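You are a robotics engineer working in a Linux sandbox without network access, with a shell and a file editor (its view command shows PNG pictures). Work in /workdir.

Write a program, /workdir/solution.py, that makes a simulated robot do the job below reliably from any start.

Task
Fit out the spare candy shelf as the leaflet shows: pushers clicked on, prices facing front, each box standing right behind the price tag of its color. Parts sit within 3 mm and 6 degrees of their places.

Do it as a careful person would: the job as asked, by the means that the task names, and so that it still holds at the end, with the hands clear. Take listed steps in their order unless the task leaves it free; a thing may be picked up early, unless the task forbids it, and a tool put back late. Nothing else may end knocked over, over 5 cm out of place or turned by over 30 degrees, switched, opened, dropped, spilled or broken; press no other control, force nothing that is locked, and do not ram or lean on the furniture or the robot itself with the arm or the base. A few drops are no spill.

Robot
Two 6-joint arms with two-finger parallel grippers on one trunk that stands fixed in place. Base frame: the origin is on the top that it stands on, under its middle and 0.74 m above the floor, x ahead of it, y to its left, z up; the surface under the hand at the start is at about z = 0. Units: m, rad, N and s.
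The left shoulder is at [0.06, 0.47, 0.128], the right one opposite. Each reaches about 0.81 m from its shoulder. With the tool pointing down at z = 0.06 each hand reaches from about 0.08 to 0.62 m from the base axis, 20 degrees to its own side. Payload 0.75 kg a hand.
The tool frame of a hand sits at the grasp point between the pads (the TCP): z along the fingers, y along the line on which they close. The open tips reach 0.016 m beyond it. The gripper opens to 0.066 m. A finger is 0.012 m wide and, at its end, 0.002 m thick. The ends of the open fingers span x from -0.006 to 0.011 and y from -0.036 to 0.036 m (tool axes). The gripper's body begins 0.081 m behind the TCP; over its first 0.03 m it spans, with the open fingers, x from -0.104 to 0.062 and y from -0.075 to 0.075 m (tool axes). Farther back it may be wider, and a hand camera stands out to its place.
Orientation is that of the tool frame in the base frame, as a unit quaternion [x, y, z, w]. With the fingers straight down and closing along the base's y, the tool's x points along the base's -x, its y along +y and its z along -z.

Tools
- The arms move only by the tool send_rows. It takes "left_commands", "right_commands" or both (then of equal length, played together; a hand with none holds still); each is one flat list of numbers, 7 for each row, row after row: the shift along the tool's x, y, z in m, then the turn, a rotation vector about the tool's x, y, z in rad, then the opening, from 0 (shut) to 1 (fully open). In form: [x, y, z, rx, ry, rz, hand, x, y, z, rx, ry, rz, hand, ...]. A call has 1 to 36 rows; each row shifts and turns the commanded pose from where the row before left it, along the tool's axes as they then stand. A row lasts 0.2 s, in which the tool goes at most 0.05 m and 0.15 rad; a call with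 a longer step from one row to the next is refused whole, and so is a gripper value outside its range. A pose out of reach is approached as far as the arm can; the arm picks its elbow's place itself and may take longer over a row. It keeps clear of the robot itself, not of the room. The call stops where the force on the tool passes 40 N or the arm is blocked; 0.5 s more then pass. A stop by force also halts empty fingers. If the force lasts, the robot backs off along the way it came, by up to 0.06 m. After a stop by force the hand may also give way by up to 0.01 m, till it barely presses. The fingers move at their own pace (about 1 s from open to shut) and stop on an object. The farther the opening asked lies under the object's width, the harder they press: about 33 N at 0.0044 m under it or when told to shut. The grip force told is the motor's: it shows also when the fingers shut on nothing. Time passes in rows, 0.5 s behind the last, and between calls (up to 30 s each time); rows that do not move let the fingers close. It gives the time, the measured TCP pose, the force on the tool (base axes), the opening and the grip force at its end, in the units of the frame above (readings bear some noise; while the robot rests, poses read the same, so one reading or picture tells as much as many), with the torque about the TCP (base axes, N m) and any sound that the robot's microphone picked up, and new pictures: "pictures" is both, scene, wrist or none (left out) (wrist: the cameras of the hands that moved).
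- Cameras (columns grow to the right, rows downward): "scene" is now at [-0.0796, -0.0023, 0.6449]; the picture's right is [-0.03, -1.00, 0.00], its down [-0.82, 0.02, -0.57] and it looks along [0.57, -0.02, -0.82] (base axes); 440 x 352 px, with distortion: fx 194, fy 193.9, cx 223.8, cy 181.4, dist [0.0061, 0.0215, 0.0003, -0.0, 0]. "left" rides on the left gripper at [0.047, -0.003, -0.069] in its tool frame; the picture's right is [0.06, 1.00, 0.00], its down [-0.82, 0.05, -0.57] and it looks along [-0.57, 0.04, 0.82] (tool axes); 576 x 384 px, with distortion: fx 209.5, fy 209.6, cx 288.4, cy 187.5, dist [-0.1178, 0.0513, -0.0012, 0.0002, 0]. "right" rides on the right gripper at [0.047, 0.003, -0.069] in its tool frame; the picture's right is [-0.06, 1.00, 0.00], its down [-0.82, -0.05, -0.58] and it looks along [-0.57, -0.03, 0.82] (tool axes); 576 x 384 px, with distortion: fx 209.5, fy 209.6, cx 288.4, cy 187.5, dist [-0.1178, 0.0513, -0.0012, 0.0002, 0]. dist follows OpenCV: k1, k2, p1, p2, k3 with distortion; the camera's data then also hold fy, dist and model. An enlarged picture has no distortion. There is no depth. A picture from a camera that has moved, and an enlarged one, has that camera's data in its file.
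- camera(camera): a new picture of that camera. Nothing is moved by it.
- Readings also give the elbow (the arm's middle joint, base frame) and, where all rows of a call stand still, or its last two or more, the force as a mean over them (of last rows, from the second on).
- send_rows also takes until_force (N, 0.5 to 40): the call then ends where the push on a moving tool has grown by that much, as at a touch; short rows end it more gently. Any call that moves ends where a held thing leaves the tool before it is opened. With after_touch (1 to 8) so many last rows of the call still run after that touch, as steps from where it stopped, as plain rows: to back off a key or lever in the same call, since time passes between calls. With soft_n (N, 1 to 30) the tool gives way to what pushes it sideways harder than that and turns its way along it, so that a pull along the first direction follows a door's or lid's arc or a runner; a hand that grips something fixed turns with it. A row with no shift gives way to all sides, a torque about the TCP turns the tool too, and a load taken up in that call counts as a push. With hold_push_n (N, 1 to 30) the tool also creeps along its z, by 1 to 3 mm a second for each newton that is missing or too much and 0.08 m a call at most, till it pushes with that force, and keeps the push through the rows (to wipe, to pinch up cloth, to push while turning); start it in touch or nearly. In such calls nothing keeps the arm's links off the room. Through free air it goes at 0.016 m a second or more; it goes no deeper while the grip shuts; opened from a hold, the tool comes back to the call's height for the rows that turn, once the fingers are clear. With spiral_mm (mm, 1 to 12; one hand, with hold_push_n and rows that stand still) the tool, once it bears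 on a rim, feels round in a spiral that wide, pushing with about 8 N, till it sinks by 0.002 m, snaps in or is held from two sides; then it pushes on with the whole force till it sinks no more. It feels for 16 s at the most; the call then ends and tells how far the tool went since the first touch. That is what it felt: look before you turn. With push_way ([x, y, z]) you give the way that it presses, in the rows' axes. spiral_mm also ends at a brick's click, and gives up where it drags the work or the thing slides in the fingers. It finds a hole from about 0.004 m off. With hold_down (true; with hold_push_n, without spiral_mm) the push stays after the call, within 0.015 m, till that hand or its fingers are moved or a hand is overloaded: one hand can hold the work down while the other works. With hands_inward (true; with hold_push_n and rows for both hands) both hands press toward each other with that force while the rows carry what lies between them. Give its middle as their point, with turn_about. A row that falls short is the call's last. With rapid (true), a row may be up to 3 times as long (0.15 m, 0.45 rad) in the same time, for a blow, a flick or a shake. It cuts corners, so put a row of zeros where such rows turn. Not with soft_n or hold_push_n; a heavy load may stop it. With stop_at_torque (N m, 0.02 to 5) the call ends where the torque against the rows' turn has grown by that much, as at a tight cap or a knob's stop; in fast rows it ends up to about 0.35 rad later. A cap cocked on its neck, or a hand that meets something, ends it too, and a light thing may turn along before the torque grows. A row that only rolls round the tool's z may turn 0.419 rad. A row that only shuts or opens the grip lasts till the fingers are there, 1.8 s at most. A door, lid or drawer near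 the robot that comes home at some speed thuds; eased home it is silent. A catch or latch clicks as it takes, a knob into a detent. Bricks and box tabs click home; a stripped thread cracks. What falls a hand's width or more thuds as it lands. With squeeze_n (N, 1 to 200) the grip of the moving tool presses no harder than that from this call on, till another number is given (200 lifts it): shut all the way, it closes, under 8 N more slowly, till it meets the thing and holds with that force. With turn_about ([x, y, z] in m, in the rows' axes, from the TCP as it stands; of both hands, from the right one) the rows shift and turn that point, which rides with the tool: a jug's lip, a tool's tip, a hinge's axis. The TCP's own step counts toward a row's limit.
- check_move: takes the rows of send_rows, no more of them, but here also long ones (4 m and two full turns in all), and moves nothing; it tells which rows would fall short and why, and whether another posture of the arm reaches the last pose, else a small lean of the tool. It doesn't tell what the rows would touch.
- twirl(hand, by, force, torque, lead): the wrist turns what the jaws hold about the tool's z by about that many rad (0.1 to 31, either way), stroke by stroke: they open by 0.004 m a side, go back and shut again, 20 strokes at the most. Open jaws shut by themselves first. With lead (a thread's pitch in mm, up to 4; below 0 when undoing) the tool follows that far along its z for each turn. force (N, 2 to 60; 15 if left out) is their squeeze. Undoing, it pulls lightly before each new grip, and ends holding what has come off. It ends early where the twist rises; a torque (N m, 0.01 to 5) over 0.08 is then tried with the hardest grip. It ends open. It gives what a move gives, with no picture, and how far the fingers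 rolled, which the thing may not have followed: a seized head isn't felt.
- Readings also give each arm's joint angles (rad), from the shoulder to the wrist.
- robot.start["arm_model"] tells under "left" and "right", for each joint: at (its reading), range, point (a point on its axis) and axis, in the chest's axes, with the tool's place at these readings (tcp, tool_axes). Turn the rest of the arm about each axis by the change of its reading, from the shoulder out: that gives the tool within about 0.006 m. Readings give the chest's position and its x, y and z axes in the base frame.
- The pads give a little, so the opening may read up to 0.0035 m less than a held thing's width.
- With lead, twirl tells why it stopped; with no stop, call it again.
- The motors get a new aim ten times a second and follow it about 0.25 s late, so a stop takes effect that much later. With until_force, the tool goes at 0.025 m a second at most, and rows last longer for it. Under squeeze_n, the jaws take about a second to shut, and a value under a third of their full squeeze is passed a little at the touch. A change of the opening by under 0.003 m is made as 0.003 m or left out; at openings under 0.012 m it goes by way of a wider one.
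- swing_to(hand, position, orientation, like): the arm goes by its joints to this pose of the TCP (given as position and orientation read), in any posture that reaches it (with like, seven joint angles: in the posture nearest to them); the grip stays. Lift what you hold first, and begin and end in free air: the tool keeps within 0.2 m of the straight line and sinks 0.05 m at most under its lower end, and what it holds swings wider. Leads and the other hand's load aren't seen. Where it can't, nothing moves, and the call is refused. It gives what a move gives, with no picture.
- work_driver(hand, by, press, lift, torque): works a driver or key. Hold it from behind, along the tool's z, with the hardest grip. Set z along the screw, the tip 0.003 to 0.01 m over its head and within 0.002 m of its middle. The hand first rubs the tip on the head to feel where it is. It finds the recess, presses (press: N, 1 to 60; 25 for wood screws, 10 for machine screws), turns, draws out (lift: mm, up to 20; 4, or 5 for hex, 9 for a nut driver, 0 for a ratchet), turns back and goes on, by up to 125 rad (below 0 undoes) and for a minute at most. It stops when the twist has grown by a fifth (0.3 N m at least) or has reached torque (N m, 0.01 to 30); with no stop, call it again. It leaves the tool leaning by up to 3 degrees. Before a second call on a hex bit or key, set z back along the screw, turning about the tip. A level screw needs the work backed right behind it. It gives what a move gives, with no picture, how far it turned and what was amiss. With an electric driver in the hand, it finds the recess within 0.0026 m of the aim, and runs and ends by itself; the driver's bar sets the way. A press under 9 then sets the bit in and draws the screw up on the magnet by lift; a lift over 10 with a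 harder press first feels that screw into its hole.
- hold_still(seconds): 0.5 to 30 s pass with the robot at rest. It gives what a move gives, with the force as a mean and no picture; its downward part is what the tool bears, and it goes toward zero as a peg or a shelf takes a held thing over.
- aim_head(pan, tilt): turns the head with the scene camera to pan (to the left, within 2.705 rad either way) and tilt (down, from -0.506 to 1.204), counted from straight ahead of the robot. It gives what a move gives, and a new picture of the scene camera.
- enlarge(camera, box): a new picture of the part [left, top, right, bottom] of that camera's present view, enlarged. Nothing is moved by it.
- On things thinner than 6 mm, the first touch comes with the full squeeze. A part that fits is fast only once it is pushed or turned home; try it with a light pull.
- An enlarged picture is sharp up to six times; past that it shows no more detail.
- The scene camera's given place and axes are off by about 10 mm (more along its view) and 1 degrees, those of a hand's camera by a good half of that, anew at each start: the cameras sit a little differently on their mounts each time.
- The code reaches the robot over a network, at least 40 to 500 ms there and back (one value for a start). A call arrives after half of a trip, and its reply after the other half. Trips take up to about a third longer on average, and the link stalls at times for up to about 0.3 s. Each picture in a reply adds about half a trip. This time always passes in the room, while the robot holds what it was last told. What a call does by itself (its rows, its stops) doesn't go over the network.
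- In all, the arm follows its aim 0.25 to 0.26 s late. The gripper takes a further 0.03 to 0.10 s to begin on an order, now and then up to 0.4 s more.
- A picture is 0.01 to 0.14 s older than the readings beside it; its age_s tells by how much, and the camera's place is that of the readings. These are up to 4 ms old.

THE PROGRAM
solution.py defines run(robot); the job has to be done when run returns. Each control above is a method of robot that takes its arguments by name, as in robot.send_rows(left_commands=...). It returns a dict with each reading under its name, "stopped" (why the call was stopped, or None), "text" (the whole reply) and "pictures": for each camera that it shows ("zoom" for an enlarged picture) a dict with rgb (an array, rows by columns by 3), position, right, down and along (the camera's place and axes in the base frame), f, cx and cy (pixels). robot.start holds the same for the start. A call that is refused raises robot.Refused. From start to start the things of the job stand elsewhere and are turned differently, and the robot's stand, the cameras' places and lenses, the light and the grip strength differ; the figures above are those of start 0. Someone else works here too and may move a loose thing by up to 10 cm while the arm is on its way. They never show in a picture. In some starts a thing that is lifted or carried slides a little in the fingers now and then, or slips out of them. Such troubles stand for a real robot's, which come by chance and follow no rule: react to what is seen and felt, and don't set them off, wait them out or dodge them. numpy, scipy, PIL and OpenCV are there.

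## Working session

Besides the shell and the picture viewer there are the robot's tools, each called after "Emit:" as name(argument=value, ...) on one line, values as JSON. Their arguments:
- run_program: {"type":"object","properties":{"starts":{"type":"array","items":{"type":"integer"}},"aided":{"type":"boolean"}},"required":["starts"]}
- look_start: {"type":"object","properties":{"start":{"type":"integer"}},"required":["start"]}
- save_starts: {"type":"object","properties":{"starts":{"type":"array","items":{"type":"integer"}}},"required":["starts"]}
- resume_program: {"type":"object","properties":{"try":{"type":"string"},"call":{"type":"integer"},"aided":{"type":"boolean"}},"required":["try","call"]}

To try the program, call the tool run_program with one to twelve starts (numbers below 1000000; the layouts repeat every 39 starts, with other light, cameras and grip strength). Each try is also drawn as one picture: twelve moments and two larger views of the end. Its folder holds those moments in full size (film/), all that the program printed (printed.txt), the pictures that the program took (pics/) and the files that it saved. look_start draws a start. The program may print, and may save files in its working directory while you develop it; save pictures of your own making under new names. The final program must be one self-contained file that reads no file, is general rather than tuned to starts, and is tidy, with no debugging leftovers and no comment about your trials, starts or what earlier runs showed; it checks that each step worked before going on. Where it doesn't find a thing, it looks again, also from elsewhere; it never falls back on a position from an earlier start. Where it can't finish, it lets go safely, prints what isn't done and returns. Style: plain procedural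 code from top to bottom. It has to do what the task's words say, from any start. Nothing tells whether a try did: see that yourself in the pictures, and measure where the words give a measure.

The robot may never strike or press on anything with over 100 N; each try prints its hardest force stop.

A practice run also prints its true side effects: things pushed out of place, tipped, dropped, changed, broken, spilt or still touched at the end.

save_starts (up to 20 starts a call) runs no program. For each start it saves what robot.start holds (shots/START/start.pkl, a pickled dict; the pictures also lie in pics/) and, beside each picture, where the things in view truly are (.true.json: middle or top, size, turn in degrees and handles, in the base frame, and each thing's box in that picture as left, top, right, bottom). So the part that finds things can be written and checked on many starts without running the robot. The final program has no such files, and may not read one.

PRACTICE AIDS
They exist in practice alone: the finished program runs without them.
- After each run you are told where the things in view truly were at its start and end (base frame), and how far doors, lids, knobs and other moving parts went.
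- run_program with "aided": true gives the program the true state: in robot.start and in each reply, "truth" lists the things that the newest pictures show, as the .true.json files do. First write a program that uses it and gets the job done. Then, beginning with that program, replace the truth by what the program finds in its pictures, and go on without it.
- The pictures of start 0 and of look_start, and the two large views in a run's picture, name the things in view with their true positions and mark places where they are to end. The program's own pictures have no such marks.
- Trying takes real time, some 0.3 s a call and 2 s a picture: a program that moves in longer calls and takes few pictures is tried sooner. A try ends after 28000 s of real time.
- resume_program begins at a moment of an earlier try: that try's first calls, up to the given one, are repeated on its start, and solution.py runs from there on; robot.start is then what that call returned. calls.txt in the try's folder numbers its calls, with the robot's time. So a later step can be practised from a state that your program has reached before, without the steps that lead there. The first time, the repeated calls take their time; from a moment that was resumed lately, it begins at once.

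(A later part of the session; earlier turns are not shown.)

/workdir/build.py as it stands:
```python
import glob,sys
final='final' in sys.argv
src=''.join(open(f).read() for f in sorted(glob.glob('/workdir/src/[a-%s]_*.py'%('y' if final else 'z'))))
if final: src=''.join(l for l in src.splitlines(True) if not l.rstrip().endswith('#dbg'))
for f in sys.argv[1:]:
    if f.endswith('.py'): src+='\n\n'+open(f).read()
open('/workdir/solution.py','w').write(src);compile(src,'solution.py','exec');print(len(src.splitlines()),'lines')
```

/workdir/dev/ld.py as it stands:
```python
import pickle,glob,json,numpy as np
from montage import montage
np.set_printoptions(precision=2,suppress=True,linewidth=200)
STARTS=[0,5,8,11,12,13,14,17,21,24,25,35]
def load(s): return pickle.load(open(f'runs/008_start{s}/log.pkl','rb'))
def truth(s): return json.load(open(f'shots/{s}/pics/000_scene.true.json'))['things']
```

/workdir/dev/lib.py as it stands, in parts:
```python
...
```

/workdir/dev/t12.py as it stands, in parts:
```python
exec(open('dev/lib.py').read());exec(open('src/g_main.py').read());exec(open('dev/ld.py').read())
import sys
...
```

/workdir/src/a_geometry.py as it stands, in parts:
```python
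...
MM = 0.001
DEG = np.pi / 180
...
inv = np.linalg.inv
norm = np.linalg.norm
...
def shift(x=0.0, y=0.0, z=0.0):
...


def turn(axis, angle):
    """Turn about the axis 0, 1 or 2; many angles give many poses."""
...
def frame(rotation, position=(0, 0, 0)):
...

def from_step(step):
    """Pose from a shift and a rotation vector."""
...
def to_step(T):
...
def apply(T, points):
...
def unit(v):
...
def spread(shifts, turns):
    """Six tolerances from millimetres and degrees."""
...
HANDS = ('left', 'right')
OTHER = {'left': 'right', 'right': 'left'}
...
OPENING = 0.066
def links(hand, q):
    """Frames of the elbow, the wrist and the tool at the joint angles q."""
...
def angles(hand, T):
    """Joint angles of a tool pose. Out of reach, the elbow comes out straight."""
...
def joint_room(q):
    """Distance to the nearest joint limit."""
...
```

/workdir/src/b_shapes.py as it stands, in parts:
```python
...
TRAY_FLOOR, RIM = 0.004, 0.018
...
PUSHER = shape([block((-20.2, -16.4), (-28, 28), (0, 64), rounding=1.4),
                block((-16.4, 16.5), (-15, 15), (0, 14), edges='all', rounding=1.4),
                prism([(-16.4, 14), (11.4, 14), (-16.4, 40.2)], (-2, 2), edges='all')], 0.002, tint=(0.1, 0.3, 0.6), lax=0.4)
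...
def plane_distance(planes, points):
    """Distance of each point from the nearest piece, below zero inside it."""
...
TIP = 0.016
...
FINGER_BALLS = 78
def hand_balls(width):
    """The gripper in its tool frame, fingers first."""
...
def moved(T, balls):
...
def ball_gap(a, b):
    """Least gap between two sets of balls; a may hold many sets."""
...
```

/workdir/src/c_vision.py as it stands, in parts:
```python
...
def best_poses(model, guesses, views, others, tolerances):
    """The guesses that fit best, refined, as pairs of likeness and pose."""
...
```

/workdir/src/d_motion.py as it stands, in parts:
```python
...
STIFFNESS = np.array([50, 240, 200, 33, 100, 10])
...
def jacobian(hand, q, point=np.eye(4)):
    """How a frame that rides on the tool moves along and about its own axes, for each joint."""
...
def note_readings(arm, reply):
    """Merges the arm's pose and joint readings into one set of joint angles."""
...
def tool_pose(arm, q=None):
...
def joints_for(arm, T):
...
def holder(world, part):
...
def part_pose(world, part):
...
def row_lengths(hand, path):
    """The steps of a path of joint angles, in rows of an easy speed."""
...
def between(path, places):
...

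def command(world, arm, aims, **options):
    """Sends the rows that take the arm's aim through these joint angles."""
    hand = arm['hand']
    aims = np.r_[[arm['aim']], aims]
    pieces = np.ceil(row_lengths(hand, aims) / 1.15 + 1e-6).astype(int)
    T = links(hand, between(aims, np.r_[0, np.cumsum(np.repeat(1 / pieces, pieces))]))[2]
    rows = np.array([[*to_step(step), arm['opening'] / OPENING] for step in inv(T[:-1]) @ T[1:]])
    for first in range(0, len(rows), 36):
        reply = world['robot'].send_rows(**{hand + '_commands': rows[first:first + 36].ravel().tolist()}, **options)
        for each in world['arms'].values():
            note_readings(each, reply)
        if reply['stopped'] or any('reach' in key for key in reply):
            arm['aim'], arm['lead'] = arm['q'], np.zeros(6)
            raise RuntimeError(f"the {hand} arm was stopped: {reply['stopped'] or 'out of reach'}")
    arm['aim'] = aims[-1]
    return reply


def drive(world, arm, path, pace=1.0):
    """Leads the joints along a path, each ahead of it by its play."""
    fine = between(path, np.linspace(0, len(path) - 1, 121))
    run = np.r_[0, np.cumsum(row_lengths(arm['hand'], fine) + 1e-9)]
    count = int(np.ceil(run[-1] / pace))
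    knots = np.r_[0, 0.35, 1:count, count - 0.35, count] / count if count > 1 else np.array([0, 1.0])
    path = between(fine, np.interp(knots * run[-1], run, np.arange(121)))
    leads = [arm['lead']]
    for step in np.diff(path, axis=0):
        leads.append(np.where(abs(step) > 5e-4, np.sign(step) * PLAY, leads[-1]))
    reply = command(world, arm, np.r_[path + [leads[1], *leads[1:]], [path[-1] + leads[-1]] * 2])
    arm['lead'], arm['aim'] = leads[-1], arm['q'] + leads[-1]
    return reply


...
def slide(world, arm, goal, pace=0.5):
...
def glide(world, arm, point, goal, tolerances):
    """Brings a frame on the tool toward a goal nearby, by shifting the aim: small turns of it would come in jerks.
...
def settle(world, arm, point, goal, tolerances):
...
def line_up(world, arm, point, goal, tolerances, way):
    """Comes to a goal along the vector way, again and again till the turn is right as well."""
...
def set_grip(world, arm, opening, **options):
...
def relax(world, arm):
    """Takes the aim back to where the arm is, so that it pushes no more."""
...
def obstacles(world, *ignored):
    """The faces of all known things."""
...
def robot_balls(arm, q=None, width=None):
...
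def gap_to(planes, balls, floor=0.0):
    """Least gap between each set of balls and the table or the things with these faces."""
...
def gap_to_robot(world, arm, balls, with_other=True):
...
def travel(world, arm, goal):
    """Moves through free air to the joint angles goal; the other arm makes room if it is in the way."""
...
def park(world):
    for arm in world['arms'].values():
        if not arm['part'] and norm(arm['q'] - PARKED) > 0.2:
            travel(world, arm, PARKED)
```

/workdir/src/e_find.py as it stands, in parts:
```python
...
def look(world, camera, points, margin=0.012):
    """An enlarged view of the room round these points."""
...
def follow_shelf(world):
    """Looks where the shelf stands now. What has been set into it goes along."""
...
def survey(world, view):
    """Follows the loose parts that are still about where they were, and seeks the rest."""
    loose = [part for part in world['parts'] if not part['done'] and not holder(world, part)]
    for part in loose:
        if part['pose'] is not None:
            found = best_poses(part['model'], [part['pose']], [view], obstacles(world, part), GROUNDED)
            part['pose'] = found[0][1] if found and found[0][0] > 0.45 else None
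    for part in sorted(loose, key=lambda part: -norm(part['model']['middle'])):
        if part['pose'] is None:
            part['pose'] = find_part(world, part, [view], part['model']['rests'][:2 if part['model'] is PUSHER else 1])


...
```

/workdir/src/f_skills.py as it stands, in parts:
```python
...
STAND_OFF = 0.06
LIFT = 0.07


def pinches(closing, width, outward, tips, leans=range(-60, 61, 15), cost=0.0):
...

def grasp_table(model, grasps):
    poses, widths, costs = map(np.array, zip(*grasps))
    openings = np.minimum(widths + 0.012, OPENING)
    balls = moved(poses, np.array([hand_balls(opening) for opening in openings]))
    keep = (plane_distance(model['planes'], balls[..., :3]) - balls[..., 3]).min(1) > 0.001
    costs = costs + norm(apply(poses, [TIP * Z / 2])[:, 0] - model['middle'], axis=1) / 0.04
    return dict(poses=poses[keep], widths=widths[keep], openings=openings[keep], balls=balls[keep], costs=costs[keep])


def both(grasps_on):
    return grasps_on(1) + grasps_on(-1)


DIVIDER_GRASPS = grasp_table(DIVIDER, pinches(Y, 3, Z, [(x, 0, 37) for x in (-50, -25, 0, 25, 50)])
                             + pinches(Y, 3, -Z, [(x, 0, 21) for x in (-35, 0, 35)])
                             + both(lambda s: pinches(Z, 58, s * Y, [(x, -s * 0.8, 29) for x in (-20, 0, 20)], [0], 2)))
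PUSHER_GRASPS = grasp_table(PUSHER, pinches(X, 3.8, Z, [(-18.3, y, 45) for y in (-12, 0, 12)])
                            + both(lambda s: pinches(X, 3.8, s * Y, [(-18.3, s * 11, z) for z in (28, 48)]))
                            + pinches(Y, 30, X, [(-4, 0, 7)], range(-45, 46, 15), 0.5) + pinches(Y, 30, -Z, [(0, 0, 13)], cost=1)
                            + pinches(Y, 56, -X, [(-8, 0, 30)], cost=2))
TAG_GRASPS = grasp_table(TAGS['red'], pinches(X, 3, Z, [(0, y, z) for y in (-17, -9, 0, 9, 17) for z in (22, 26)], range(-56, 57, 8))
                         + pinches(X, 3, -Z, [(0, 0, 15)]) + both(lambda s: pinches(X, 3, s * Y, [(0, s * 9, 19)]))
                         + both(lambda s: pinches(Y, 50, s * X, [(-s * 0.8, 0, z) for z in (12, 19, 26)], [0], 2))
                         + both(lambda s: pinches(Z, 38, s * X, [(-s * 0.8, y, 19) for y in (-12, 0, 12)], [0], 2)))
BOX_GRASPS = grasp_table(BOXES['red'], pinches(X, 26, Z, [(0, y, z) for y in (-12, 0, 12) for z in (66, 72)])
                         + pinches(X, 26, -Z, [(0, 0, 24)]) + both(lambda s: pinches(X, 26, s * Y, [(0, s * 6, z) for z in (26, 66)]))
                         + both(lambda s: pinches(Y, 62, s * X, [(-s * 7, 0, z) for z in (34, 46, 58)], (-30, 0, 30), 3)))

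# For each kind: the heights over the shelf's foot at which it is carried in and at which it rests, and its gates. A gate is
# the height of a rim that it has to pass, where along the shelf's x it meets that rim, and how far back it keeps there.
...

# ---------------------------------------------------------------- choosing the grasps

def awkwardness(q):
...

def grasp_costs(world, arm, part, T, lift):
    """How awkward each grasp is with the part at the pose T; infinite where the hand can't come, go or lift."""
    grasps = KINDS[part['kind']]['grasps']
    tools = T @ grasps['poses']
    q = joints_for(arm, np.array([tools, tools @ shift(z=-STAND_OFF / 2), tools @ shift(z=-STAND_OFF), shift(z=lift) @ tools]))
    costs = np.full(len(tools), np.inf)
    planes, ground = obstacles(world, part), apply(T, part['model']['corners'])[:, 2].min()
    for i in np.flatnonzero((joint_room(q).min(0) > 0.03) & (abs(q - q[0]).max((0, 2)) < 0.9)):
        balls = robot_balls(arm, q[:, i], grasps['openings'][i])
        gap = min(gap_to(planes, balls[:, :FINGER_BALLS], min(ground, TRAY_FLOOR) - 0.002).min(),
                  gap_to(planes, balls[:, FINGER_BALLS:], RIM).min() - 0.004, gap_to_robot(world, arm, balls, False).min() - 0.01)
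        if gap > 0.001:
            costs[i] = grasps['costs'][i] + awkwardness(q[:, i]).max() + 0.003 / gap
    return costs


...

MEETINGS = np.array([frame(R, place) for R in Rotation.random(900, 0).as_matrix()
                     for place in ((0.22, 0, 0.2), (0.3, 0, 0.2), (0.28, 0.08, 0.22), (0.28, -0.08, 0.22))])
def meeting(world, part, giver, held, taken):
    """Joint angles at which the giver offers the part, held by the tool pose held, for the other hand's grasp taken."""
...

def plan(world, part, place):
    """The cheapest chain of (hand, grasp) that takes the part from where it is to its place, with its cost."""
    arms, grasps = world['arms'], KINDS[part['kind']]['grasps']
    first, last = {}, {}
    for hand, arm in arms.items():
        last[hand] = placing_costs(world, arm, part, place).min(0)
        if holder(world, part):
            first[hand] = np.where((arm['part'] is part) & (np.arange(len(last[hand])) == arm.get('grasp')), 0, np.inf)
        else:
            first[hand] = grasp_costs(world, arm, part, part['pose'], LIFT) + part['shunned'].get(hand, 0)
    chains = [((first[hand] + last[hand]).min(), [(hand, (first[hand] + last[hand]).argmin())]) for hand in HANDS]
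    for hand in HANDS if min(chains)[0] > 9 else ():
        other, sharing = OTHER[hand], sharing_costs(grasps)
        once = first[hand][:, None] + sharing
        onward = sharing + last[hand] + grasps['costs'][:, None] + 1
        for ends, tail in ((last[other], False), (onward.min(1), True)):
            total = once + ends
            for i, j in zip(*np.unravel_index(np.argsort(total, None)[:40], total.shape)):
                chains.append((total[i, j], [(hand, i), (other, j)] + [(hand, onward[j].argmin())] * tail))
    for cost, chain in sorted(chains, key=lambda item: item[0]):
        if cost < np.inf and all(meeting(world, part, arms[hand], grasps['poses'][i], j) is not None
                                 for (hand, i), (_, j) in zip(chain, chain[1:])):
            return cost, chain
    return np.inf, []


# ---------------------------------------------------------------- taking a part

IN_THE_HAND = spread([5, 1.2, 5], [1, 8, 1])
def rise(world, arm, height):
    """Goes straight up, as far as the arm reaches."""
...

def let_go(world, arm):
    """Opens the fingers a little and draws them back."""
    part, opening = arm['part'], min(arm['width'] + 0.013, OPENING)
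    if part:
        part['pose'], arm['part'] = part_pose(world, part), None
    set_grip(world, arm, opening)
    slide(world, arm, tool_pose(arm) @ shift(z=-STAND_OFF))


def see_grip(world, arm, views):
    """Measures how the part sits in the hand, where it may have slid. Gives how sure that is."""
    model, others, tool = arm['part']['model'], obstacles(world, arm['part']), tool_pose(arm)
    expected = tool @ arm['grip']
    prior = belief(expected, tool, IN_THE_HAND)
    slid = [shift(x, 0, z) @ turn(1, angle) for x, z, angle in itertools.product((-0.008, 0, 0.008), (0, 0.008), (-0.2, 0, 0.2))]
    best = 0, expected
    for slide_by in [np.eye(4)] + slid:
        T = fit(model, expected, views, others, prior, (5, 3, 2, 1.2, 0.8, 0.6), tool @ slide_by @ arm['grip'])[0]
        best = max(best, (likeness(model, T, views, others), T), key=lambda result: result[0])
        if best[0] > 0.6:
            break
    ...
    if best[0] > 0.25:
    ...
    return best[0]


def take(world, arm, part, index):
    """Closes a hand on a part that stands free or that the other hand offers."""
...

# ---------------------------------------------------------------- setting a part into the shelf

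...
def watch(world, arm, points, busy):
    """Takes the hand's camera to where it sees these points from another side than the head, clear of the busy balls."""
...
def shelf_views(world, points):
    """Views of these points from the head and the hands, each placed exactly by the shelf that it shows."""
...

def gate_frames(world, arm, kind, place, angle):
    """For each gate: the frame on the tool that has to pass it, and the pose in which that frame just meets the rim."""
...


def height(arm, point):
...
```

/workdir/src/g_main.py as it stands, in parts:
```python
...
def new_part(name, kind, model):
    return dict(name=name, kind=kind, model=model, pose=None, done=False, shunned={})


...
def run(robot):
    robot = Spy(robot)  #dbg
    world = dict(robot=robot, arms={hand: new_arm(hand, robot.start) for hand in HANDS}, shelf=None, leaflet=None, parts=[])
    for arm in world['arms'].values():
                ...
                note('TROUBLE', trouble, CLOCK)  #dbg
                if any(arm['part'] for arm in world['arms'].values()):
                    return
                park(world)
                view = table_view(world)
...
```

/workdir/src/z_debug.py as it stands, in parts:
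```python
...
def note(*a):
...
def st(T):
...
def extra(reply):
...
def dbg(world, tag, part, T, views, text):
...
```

```bash
cd /workdir && cp -r src src_v1 && python3 - <<'EOF'
import re
p='src/d_motion.py';s=open(p).read()
old=s[s.index("def command(world"):s.index("def drive(world")]
new='''def command(world, arm, aims, **options):
    """Sends the rows that take the arm's aim through these joint angles. Raises RuntimeError if anything goes amiss."""
    hand = arm['hand']
    aims = np.r_[[arm['aim']], aims]
    pieces = np.ceil(row_lengths(hand, aims) / 1.15 + 1e-6).astype(int)
    T = links(hand, between(aims, np.r_[0, np.cumsum(np.repeat(1 / pieces, pieces))]))[2]
    rows = np.array([[*to_step(step), arm['opening'] / OPENING] for step in inv(T[:-1]) @ T[1:]])
    for first in range(0, len(rows), 36):
        try:
            reply = world['robot'].send_rows(**{hand + '_commands': rows[first:first + 36].ravel().tolist()}, **options)
        except world['robot'].Refused as refusal:
            raise RuntimeError(f'a move of the {hand} arm was refused: {refusal}')
        world['heard'] += str(reply.get('heard', ''))
        arm['aim'] = angles(hand, T[min(first + 36, len(rows))])
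        trouble = reply['stopped'] or next((key for key in reply if 'reach' in key), None)
        if trouble:
            note_readings(arm, reply)
            arm['aim'], arm['lead'] = arm['q'], np.zeros(6)
        for each in world['arms'].values():
            note_readings(each, reply)
            if each['part'] and each['width'] < 0.8 * each['held'] - 0.0006:
                trouble = f"the {each['part']['name']} slipped out"
                each['part'].update(pose=None, fallen=True)
                each['part'] = None
        if trouble:
            raise RuntimeError(f'the {hand} arm stopped: {trouble}')
    arm['aim'] = aims[-1]
    return reply


'''
s=s.replace(old,new)
open(p,'w').write(s)

p='src/f_skills.py';s=open(p).read()
old=s[s.index("# For each kind: the heights"):s.index("# ---------------------------------------------------------------- choosing the grasps")]
new='''# For each kind: the heights over the shelf's foot at which it is carried in, meets its rim and rests, and the push that seats it.
# Its way in lists, for some heights, how far back it keeps, how far its front is tipped down and which point of it is steered.
KINDS = {
    'divider': dict(grasps=DIVIDER_GRASPS, turns=(0, np.pi), squeeze=200, entry=0.09, rim=0.0415, seat=0.005, push=8,
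                    way=[(5, 0, 0, 0), (13.3, 0.7, 5, 96), (24.7, 1.8, 12, 96), (32, 0.8, 12, 96), (35, 0.3, 12, -96), (41.5, -0.6, 12, -96)],
                    tolerances=spread([0.6, 0.3, 1], [0.8, 0.8, 0.4])),
    'pusher': dict(grasps=PUSHER_GRASPS, turns=(0,), squeeze=200, entry=0.074, rim=0.016, seat=0.009, push=4.5,
                   way=[(9, 0, 0, 0)], tolerances=spread([0.3, 0.3, 1], [0.7, 0.7, 0.8])),
    'tag': dict(grasps=TAG_GRASPS, turns=(0,), squeeze=200, entry=0.05, rim=0.02, seat=0.004, push=7,
                way=[(4, 0, 0, 0)], tolerances=spread([0.3, 0.35, 1], [0.7, 1.0, 0.5])),
    'box': dict(grasps=BOX_GRASPS, turns=(0, np.pi), squeeze=9, entry=0.072, rim=0.0218, seat=0.005, push=4.5,
                way=[(12, 0, 0, 0), (20, 2, 0, 0)], tolerances=spread([0.6, 0.8, 1.2], [0.8, 0.8, 0.8])),
}


'''
s=s.replace(old,new)

old=s[s.index("def grasp_table"):s.index("def both(")]
new='''def grasp_table(model, grasps, least_gap=0.001):
    poses, widths, costs = map(np.array, zip(*grasps))
    openings = np.minimum(widths + 0.012, OPENING)
    balls = moved(poses, np.array([hand_balls(opening) for opening in openings]))
    keep = (plane_distance(model['planes'], balls[..., :3]) - balls[..., 3]).min(1) > least_gap
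    costs = costs + norm(apply(poses, [PADS])[:, 0] - model['middle'], axis=1) / 0.04
    return dict(poses=poses[keep], widths=widths[keep], openings=openings[keep], balls=balls[keep], costs=costs[keep])


'''
s=s.replace(old,new).replace("LIFT = 0.07\n","LIFT = 0.07\nPADS = np.array([0.002, 0, TIP / 2])\n")

old=s[s.index("def grasp_costs"):s.index("MEETINGS =")]
new='''def grasp_costs(world, arm, part, grasps, T, lift):
    """How awkward each grasp is with the part at the pose T; infinite where the hand can't come, go or lift."""
    tools = T @ grasps['poses']
    q = joints_for(arm, np.array([tools, tools @ shift(z=-STAND_OFF / 2), tools @ shift(z=-STAND_OFF), shift(z=lift) @ tools]))
    costs = np.full(len(tools), np.inf)
    planes, ground = obstacles(world, part), apply(T, part['model']['corners'])[:, 2].min()
    for i in np.flatnonzero((joint_room(q).min(0) > 0.03) & (abs(q - q[0]).max((0, 2)) < 0.9)):
        balls = robot_balls(arm, q[:, i], grasps['openings'][i])
        gap = min(gap_to(planes, balls[:, :FINGER_BALLS], min(ground, TRAY_FLOOR) - 0.002).min(),
                  gap_to(planes, balls[:, FINGER_BALLS:], RIM).min() - 0.004, gap_to_robot(world, arm, balls, False).min() - 0.01)
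        if gap > 0.001:
            costs[i] = grasps['costs'][i] + awkwardness(q[:, i]).max() + 0.003 / gap
    return costs


def on_way_in(kind, z):
    """The part's pose over its place when it is at the height z, and the point of it that is steered there."""
    heights, *columns = np.transpose(kind['way'])
    back, tip, steered = (np.interp(z / MM, heights, column) for column in columns)
    return shift(back * MM, 0, z) @ turn(1, -tip * DEG), shift(steered * MM)


def seat_pose(world, part, place):
    return world['shelf'] @ shift(*place, KINDS[part['kind']]['seat'])


def placing_costs(world, arm, part, grasps, place):
    """The cost of each grasp at the place, for each way round that the part fits there."""
    kind = KINDS[part['kind']]
    middle = shift(z=part['model']['middle'][2])
    T = seat_pose(world, part, place) @ middle @ frame(on_way_in(kind, kind['rim'])[0][:3, :3]) @ inv(middle)
    return np.array([grasp_costs(world, arm, part, grasps, T @ turn(2, angle), kind['entry'] - kind['seat']) for angle in kind['turns']])


def present_grasp(arm):
    return grasp_table(arm['part']['model'], [(inv(arm['grip']), arm['held'], 0)], -1)


def sharing_costs(grasps, others):
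    """For each two grasps, how awkward it is for both hands to hold the part at once."""
    if 'sharing' not in grasps:
        balls = others['balls'].astype(np.float32)
        gaps = np.array([ball_gap(balls, one) for one in grasps['balls'].astype(np.float32)])
        grasps['sharing'] = np.where(gaps > 0.004, 4 + 0.02 / np.maximum(gaps, 0.004), np.inf)
    return grasps['sharing']


'''
s=s.replace(old,new)

old=s[s.index("def plan(world"):s.index("# ---------------------------------------------------------------- taking a part")]
new='''def plan(world, part, place):
    """The cheapest chain of (hand, grasp) that takes the part from where it is to its place, with its cost."""
    arms, grasps, giver = world['arms'], KINDS[part['kind']]['grasps'], holder(world, part)
    last = {hand: placing_costs(world, arm, part, grasps, place).min(0) for hand, arm in arms.items()}
    if giver:
        opening, first = present_grasp(giver), {giver['hand']: np.zeros(1)}
        direct = {giver['hand']: placing_costs(world, giver, part, opening, place).min(0)}
    else:
        opening, first = grasps, {hand: grasp_costs(world, arm, part, grasps, part['pose'], LIFT) + part['shunned'][hand]
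                                  for hand, arm in arms.items()}
        direct = {hand: first[hand] + last[hand] for hand in HANDS}
    chains = [(costs.min(), [(hand, costs.argmin())]) for hand, costs in direct.items()]
    for hand in first if min(chains)[0] > 9 else ():
        other = OTHER[hand]
        once = first[hand][:, None] + sharing_costs(opening, grasps)
        onward = sharing_costs(grasps, grasps) + last[hand] + grasps['costs'][:, None] + 1
        for ends, tail in ((last[other], False), (onward.min(1), True)):
            total = once + ends
            for i, j in zip(*np.unravel_index(np.argsort(total, None)[:40], total.shape)):
                chains.append((total[i, j], [(hand, i), (other, j)] + [(hand, onward[j].argmin())] * tail))
    for cost, chain in sorted(chains, key=lambda item: item[0]):
        if cost < np.inf and all(meeting(world, part, arms[hand], table['poses'][i], j) is not None
                                 for table, (hand, i), (_, j) in zip((opening, grasps), chain, chain[1:])):
            return cost, chain
    return np.inf, []


'''
s=s.replace(old,new)

old=s[s.index("def let_go"):s.index("def see_grip")]
new='''def let_go(world, arm):
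    """Opens the fingers a little and draws them back."""
    part = arm['part']
    if part:
        part['pose'], arm['part'] = part_pose(world, part), None
    set_grip(world, arm, min(arm['width'] + 0.013, OPENING))
    slide(world, arm, tool_pose(arm) @ shift(z=-STAND_OFF))


'''
s=s.replace(old,new)

old=s[s.index("def take(world"):s.index("# ---------------------------------------------------------------- setting a part into the shelf")]
new='''def close_on(world, arm, part, index):
    """Steers the open fingers round a part by the hand's camera and shuts them. Gives the part's pose."""
    kind, model = KINDS[part['kind']], part['model']
    grasp, width = kind['grasps']['poses'][index], kind['grasps']['widths'][index]
    pose, others = part_pose(world, part), obstacles(world, part)
    for back in (0.03, 0):
        views = [look(world, arm['hand'], apply(pose, model['corners']))]
        found = best_poses(model, [pose], views, others, spread(3, 2) if holder(world, part) else spread([5, 5, 2], [1, 1, 4]))
        dbg(world, 'take', part, found[0][1] if found else pose, views, f"like {found[0][0]:.2f} moved {st(inv(pose) @ found[0][1])}" if found else 'none')  #dbg
        if not found or found[0][0] < 0.3:
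            raise RuntimeError(f"the {part['name']} is not where it was")
        pose = found[0][1]
        goal = pose @ grasp @ shift(z=-back)
        slide(world, arm, goal, 0.3)
        if norm(tool_pose(arm)[:3, 3] - goal[:3, 3]) > 0.008:
            raise RuntimeError(f"something is in the way of the fingers at the {part['name']}")
        settle(world, arm, np.eye(4), goal, spread([1.5, 0.8, 1.5], [1, 1.5, 0.8]))
    set_grip(world, arm, 0, squeeze_n=kind['squeeze'])
    note('   closed', arm['width'], st(inv(goal) @ tool_pose(arm)))  #dbg
    if abs(arm['width'] - width + 0.001) > 0.0015 + 0.08 * width:
        raise RuntimeError(f"the fingers missed the {part['name']}")
    return pose


def take(world, arm, part, index):
    """Takes a part that stands free or that the other hand offers."""
    grasps, giver = KINDS[part['kind']]['grasps'], holder(world, part)
    grasp = grasps['poses'][index]
    stand_off = part_pose(world, part) @ grasp @ shift(z=-STAND_OFF)
    set_grip(world, arm, grasps['openings'][index])
    travel(world, arm, joints_for(arm, stand_off))
    try:
        pose = close_on(world, arm, part, index)
    except RuntimeError:
        part['shunned'][arm['hand']][index] += 1.5
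        set_grip(world, arm, grasps['openings'][index])
        slide(world, arm, stand_off)
        raise
    grip = from_step(to_step(inv(tool_pose(arm)) @ pose @ grasp) * [1, 0, 1, 0, 1, 0]) @ inv(grasp)
    arm.update(part=part, grip=grip, held=arm['width'])
    if giver:
        giver['part'] = None
        let_go(world, giver)
    else:
        rise(world, arm, LIFT)
    see_grip(world, arm, [look(world, arm['hand'], apply(part_pose(world, part), part['model']['corners']))])


'''
s=s.replace(old,new)

old=s[s.index("def gate_frames"):]
new='''def height(arm):
    return (tool_pose(arm) @ arm['grip'])[2, 3]


def lower(world, arm, kind, place):
    """Lowers the held part in small steps along its way in, until something bears it.

    Where the way levels out, the part swings between the pads, as its front end already stands on the floor.
    """
    forces, before = [], on_way_in(kind, height(arm))[0]
    while len(forces) < 3 or forces[-1] < max(forces[:2]) + (kind['push'] if height(arm) < kind['seat'] + 0.013 else 4.5):
        if len(forces) > 50 or height(arm) < kind['seat'] - 0.008:
            return
        pose, steered = on_way_in(kind, height(arm) - 0.0022)
        pads = shift(*apply(inv(arm['grip']), [PADS])[0])
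        arm['grip'], before = arm['grip'] @ pads @ frame(before[:3, :3].T @ pose[:3, :3]) @ inv(pads), pose
        reply = glide(world, arm, arm['grip'] @ steered, place @ pose @ steered, kind['tolerances'] * [1, 1, 0.7, 2, 2, 2])
        forces.append(reply[arm['hand'] + '_mean force'][2])
        note('     lower', st(inv(place @ pose @ steered) @ tool_pose(arm) @ arm['grip'] @ steered)[[0, 1, 3, 4, 5]], 'z %.1f' % (1000 * height(arm)), np.array(reply[arm['hand'] + '_mean force']), extra(reply))  #dbg


def press_home(world, arm):
    """Pushes harder and harder from the fingertips toward the stud, until the pusher snaps on."""
    for newtons in (10, 15, 20, 25, 29, 33, 36):
        if 'snap' in world['heard']:
            return
        stud = (arm['grip'] @ shift(z=0.004))[:3, 3]
        torques = jacobian(arm['hand'], arm['q'], shift(*stud))[:3].T @ (newtons * unit(stud - PADS))
        reply = command(world, arm, np.array([arm['q'] + torques / STIFFNESS] * 4))
        note('     press', newtons, st(inv(world['shelf']) @ tool_pose(arm) @ arm['grip']), reply[arm['hand'] + '_mean force'], extra(reply))  #dbg


def sits(world, part, place, T):
    """Is the part at its place when it has the pose T?"""
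    middle = shift(*part['model']['middle'])
    misses = [to_step(inv(seat_pose(world, part, place) @ turn(2, angle) @ middle) @ T @ middle) for angle in KINDS[part['kind']]['turns']]
    return any(norm(miss[:3]) < 0.0024 and norm(miss[3:]) < 3 * DEG for miss in misses)


def measure(world, arm, place):
    """Sees where the shelf stands and how the part sits in the hand."""
    part = arm['part']
    follow_shelf(world)
    corners = part['model']['corners']
    return see_grip(world, arm, shelf_views(world, np.r_[apply(part_pose(world, part), corners), apply(seat_pose(world, part, place), corners)]))


FEELERS = np.array([(0, 0), (0, 0), (0.4, 0.4), (-0.4, -0.4), (0.4, -0.4), (-0.4, 0.4)]) * MM


def set_in(world, arm, part, place):
    """Carries the held part over its place, lines it up by sight and lowers it in."""
    kind, model = KINDS[part['kind']], part['model']
    arm['grip'] = arm['grip'] @ turn(2, kind['turns'][placing_costs(world, arm, part, present_grasp(arm), place).argmin()])
    entry, hover, seat = (on_way_in(kind, z)[0] for z in (kind['entry'], kind['rim'] + 0.009, kind['seat']))
    steered = on_way_in(kind, kind['rim'])[1]
    site = world['shelf'] @ shift(*place)
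    travel(world, arm, joints_for(arm, site @ entry @ inv(arm['grip'])))
    busy = robot_balls(arm, joints_for(arm, site @ np.array([entry, shift(z=kind['seat'] - entry[2, 3]) @ entry]) @ inv(arm['grip'])))
    watch(world, world['arms'][OTHER[arm['hand']]], apply(site @ hover, model['points'][model['points'][:, 2] < 0.02][::5]), busy.reshape(-1, 4))
    for feeler in FEELERS:
        measure(world, arm, place)
        site = world['shelf'] @ shift(*place)
        slide(world, arm, site @ shift(z=-0.004) @ entry @ inv(arm['grip']), 0.3)
        line_up(world, arm, arm['grip'] @ steered, site @ hover @ steered, kind['tolerances'] * [3, 3, 2, 1, 1, 1], -0.012 * Z)
        measure(world, arm, place)
        world['heard'] = ''
        lower(world, arm, kind, world['shelf'] @ shift(*place + feeler))
        if part['kind'] == 'pusher' and height(arm) < kind['seat'] + 0.004:
            press_home(world, arm)
        relax(world, arm)
        if part['kind'] == 'pusher':
            if 'snap' in world['heard']:
                break
        elif measure(world, arm, place) > 0.25 and sits(world, part, place, part_pose(world, part)):
            break
        note('   NOT IN', st(inv(seat_pose(world, part, place)) @ part_pose(world, part)))  #dbg
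        rise(world, arm, kind['entry'] - height(arm))
    else:
        raise RuntimeError(f"the {part['name']} doesn't go in")
    part['done'] = True
    let_go(world, arm)
    rise(world, arm, 0.04)
    follow_shelf(world)
    seat = seat_pose(world, part, place)
    views = shelf_views(world, apply(seat, model['corners']))
    found = best_poses(model, [seat], views, obstacles(world, part), spread(3, 3))
    dbg(world, 'done', part, found[0][1] if found else seat, views, f"like {found[0][0]:.2f} off {st(inv(seat) @ found[0][1])}" if found else 'none')  #dbg
    part['pose'] = seat
'''
s=s.replace(old,new)
open(p,'w').write(s)

p='src/g_main.py';s=open(p).read()
s=s.replace("""    return dict(name=name, kind=kind, model=model, pose=None, done=False, shunned={})""","""    shunned = {hand: np.zeros(len(KINDS[kind]['grasps']['poses'])) for hand in HANDS}
    return dict(name=name, kind=kind, model=model, pose=None, done=False, fallen=False, shunned=shunned)""")
s=s.replace("shelf=None, leaflet=None, parts=[])","shelf=None, leaflet=None, parts=[], heard='')")
s=s.replace("""                if any(arm['part'] for arm in world['arms'].values()):
                    return
                park(world)""","""                for arm in world['arms'].values():
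                    if tool_pose(arm)[2, 3] < 0.14:
                        rise(world, arm, 0.06)
                park(world)""")
open(p,'w').write(s)
p='src/e_find.py';s=open(p).read()
s=s.replace("""part['model']['rests'][:2 if part['model'] is PUSHER else 1])""","""part['model']['rests'][:9 if part['fallen'] else 2 if part['model'] is PUSHER else 1])""")
open(p,'w').write(s)
EOF
python3 build.py && (python3 dev/t12.py 0 > /tmp/a0.txt & python3 dev/t12.py 1 > /tmp/a1.txt; wait; cat /tmp/a0.txt /tmp/a1.txt | sort -n)
```

```text
1498 lines
{'divider': 124, 'pusher': 152, 'tag': 378, 'box': 234}
{'divider': 124, 'pusher': 152, 'tag': 378, 'box': 234}Traceback (most recent call last):
  File "/workdir/dev/t12.py", line 30, in <module>
    p['done']=True;p['pose']=seats(w,p,place)[0]
                             ^^^^^
NameError: name 'seats' is not defined. Did you mean: 'sits'?
Traceback (most recent call last):
  File "/workdir/dev/t12.py", line 30, in <module>
    p['done']=True;p['pose']=seats(w,p,place)[0]
                             ^^^^^
NameError: name 'seats' is not defined. Did you mean: 'sits'?
```

```bash
cd /workdir && sed -i "s/seats(w,p,place)\[0\]/seat_pose(w,p,place)/" dev/t12.py && (OMP_NUM_THREADS=1 python3 dev/t12.py 0 > /tmp/a0.txt 2>&1 & OMP_NUM_THREADS=1 python3 dev/t12.py 1 > /tmp/a1.txt 2>&1; wait; cat /tmp/a0.txt /tmp/a1.txt | sort -n)
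```

```text
0 2l 6l 3l 4l 7lr 2r 2r 2r 3r 2r 2r 4s
{'divider': 124, 'pusher': 152, 'tag': 378, 'box': 234}
{'divider': 124, 'pusher': 152, 'tag': 378, 'box': 234}
1 2l 2l 3l 3l 7lr 3r 2r 2r 3r 2r 2r 4s
2 2l 2l 3l 3l 7lr 3r 2r 2r 3r 2r 2r 3s
3 2l 2l 3l 3l 7lr 3r 2r 2r 3r 2r 2r 3s
4 2l 3l 3l 8lr 7lr 2r 2r 2r 3r 2r 2r 3s
5 2l 8lr 3l 4l 3r 2r 2r 2r 2r 2r 2r 4s
6 2l 2l 3l 3l 7lr 14rlr 2r 2r 4r 2r 2r 8s
7 2l 5l 3l 4l 4r 2r 2r 2r 3r 2r 2r 3s
8 2l 2l 3l 8lr 7lr 14rlr 2r 2r 3r 2r 2r 3s
9 2l 2l 3l 3l 7lr 15rlr 2r 2r 3r 2r 2r 7s
10 2l 4l 3l 4l 4r 2r 2r 2r 3r 2r 2r 3s
11 2l 2l 8lr 8lr 7lr 3r 2r 2r 3r 2r 2r 3s
12 2l 8lr 3l 7lr 7lr inf 2r 2r 3r 2r 2r 4s
13 2l 4l 3l 3l 7lr 2r 2r 2r 3r 2r 2r 3s
14 2l 4l 3l 8lr 7lr 2r 2r 2r 3r 2r 2r 3s
15 2l 2l 8lr 8lr 7lr 3r 2r 2r 3r 2r 2r 3s
16 2l 6l 3l 4l 7lr 2r 2r 2r 3r 2r 2r 3s
17 3l 8lr 3l 7lr 7lr 2r 2r 2r 2r 2r 2r 3s
18 2l 3l 3l 4l 7lr 2r 2r 2r 3r 2r 2r 3s
19 2l 3l 3l 3l 7lr 2r 2r 2r 3r 2r 2r 3s
20 2l 6l 3l 3l 4r 2r 2r 2r 3r 2r 2r 3s
21 2l 2l 3l 8lr 8lr 3r 3r 2r 4r 3r 2r 3s
22 2l 2l 3l 8lr 8lr 3r 2r 2r 3r 2r 2r 3s
23 2l 8lr 3l 3l 3r 2r 2r 2r 2r 2r 2r 3s
24 2l 3l 3l 3l 4r 2r 2r 2r 3r 2r 2r 3s
25 2l 2l 3l 8lr 7lr 3r 2r 2r 3r 3r 2r 3s
26 2l 3l 3l 3l 7lr 2r 2r 2r 3r 2r 2r 3s
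27 2l 2l 3l 3l 4r 3r 2r 2r 3r 2r 2r 3s
28 2l 7l 3l 4l 7lr 2r 2r 2r 3r 2r 2r 3s
29 2l 8lr 3l 4r 7lr 2r 2r 2r 2r 2r 2r 4s
30 2l 2l 3l 8lr 8lr 3r 2r 2r 3r 2r 2r 3s
31 2l 2l 3l 3l 7lr 5r 2r 2r 3r 2r 2r 3s
32 2l 8lr 3l 7lr 7lr 2r 2r 2r 2r 2r 2r 3s
33 2l 2l 3l 3l 7lr 3r 2r 2r 3r 2r 2r 3s
34 2l 2l 3l 3l 7lr 15rlr 2r 2r 3r 2r 2r 3s
35 2l 2l 8lr 8lr 7lr 2r 2r 2r 3r 2r 2r 3s
36 2l 6l 3l 3l 8lr 2r 2r 2r 3r 2r 2r 3s
37 2l 3l 3l 4l 4r 3r 2r 2r 3r 2r 2r 3s
38 2l 2l 3l 3l 4r 3r 2r 2r 3r 2r 2r 3s
```

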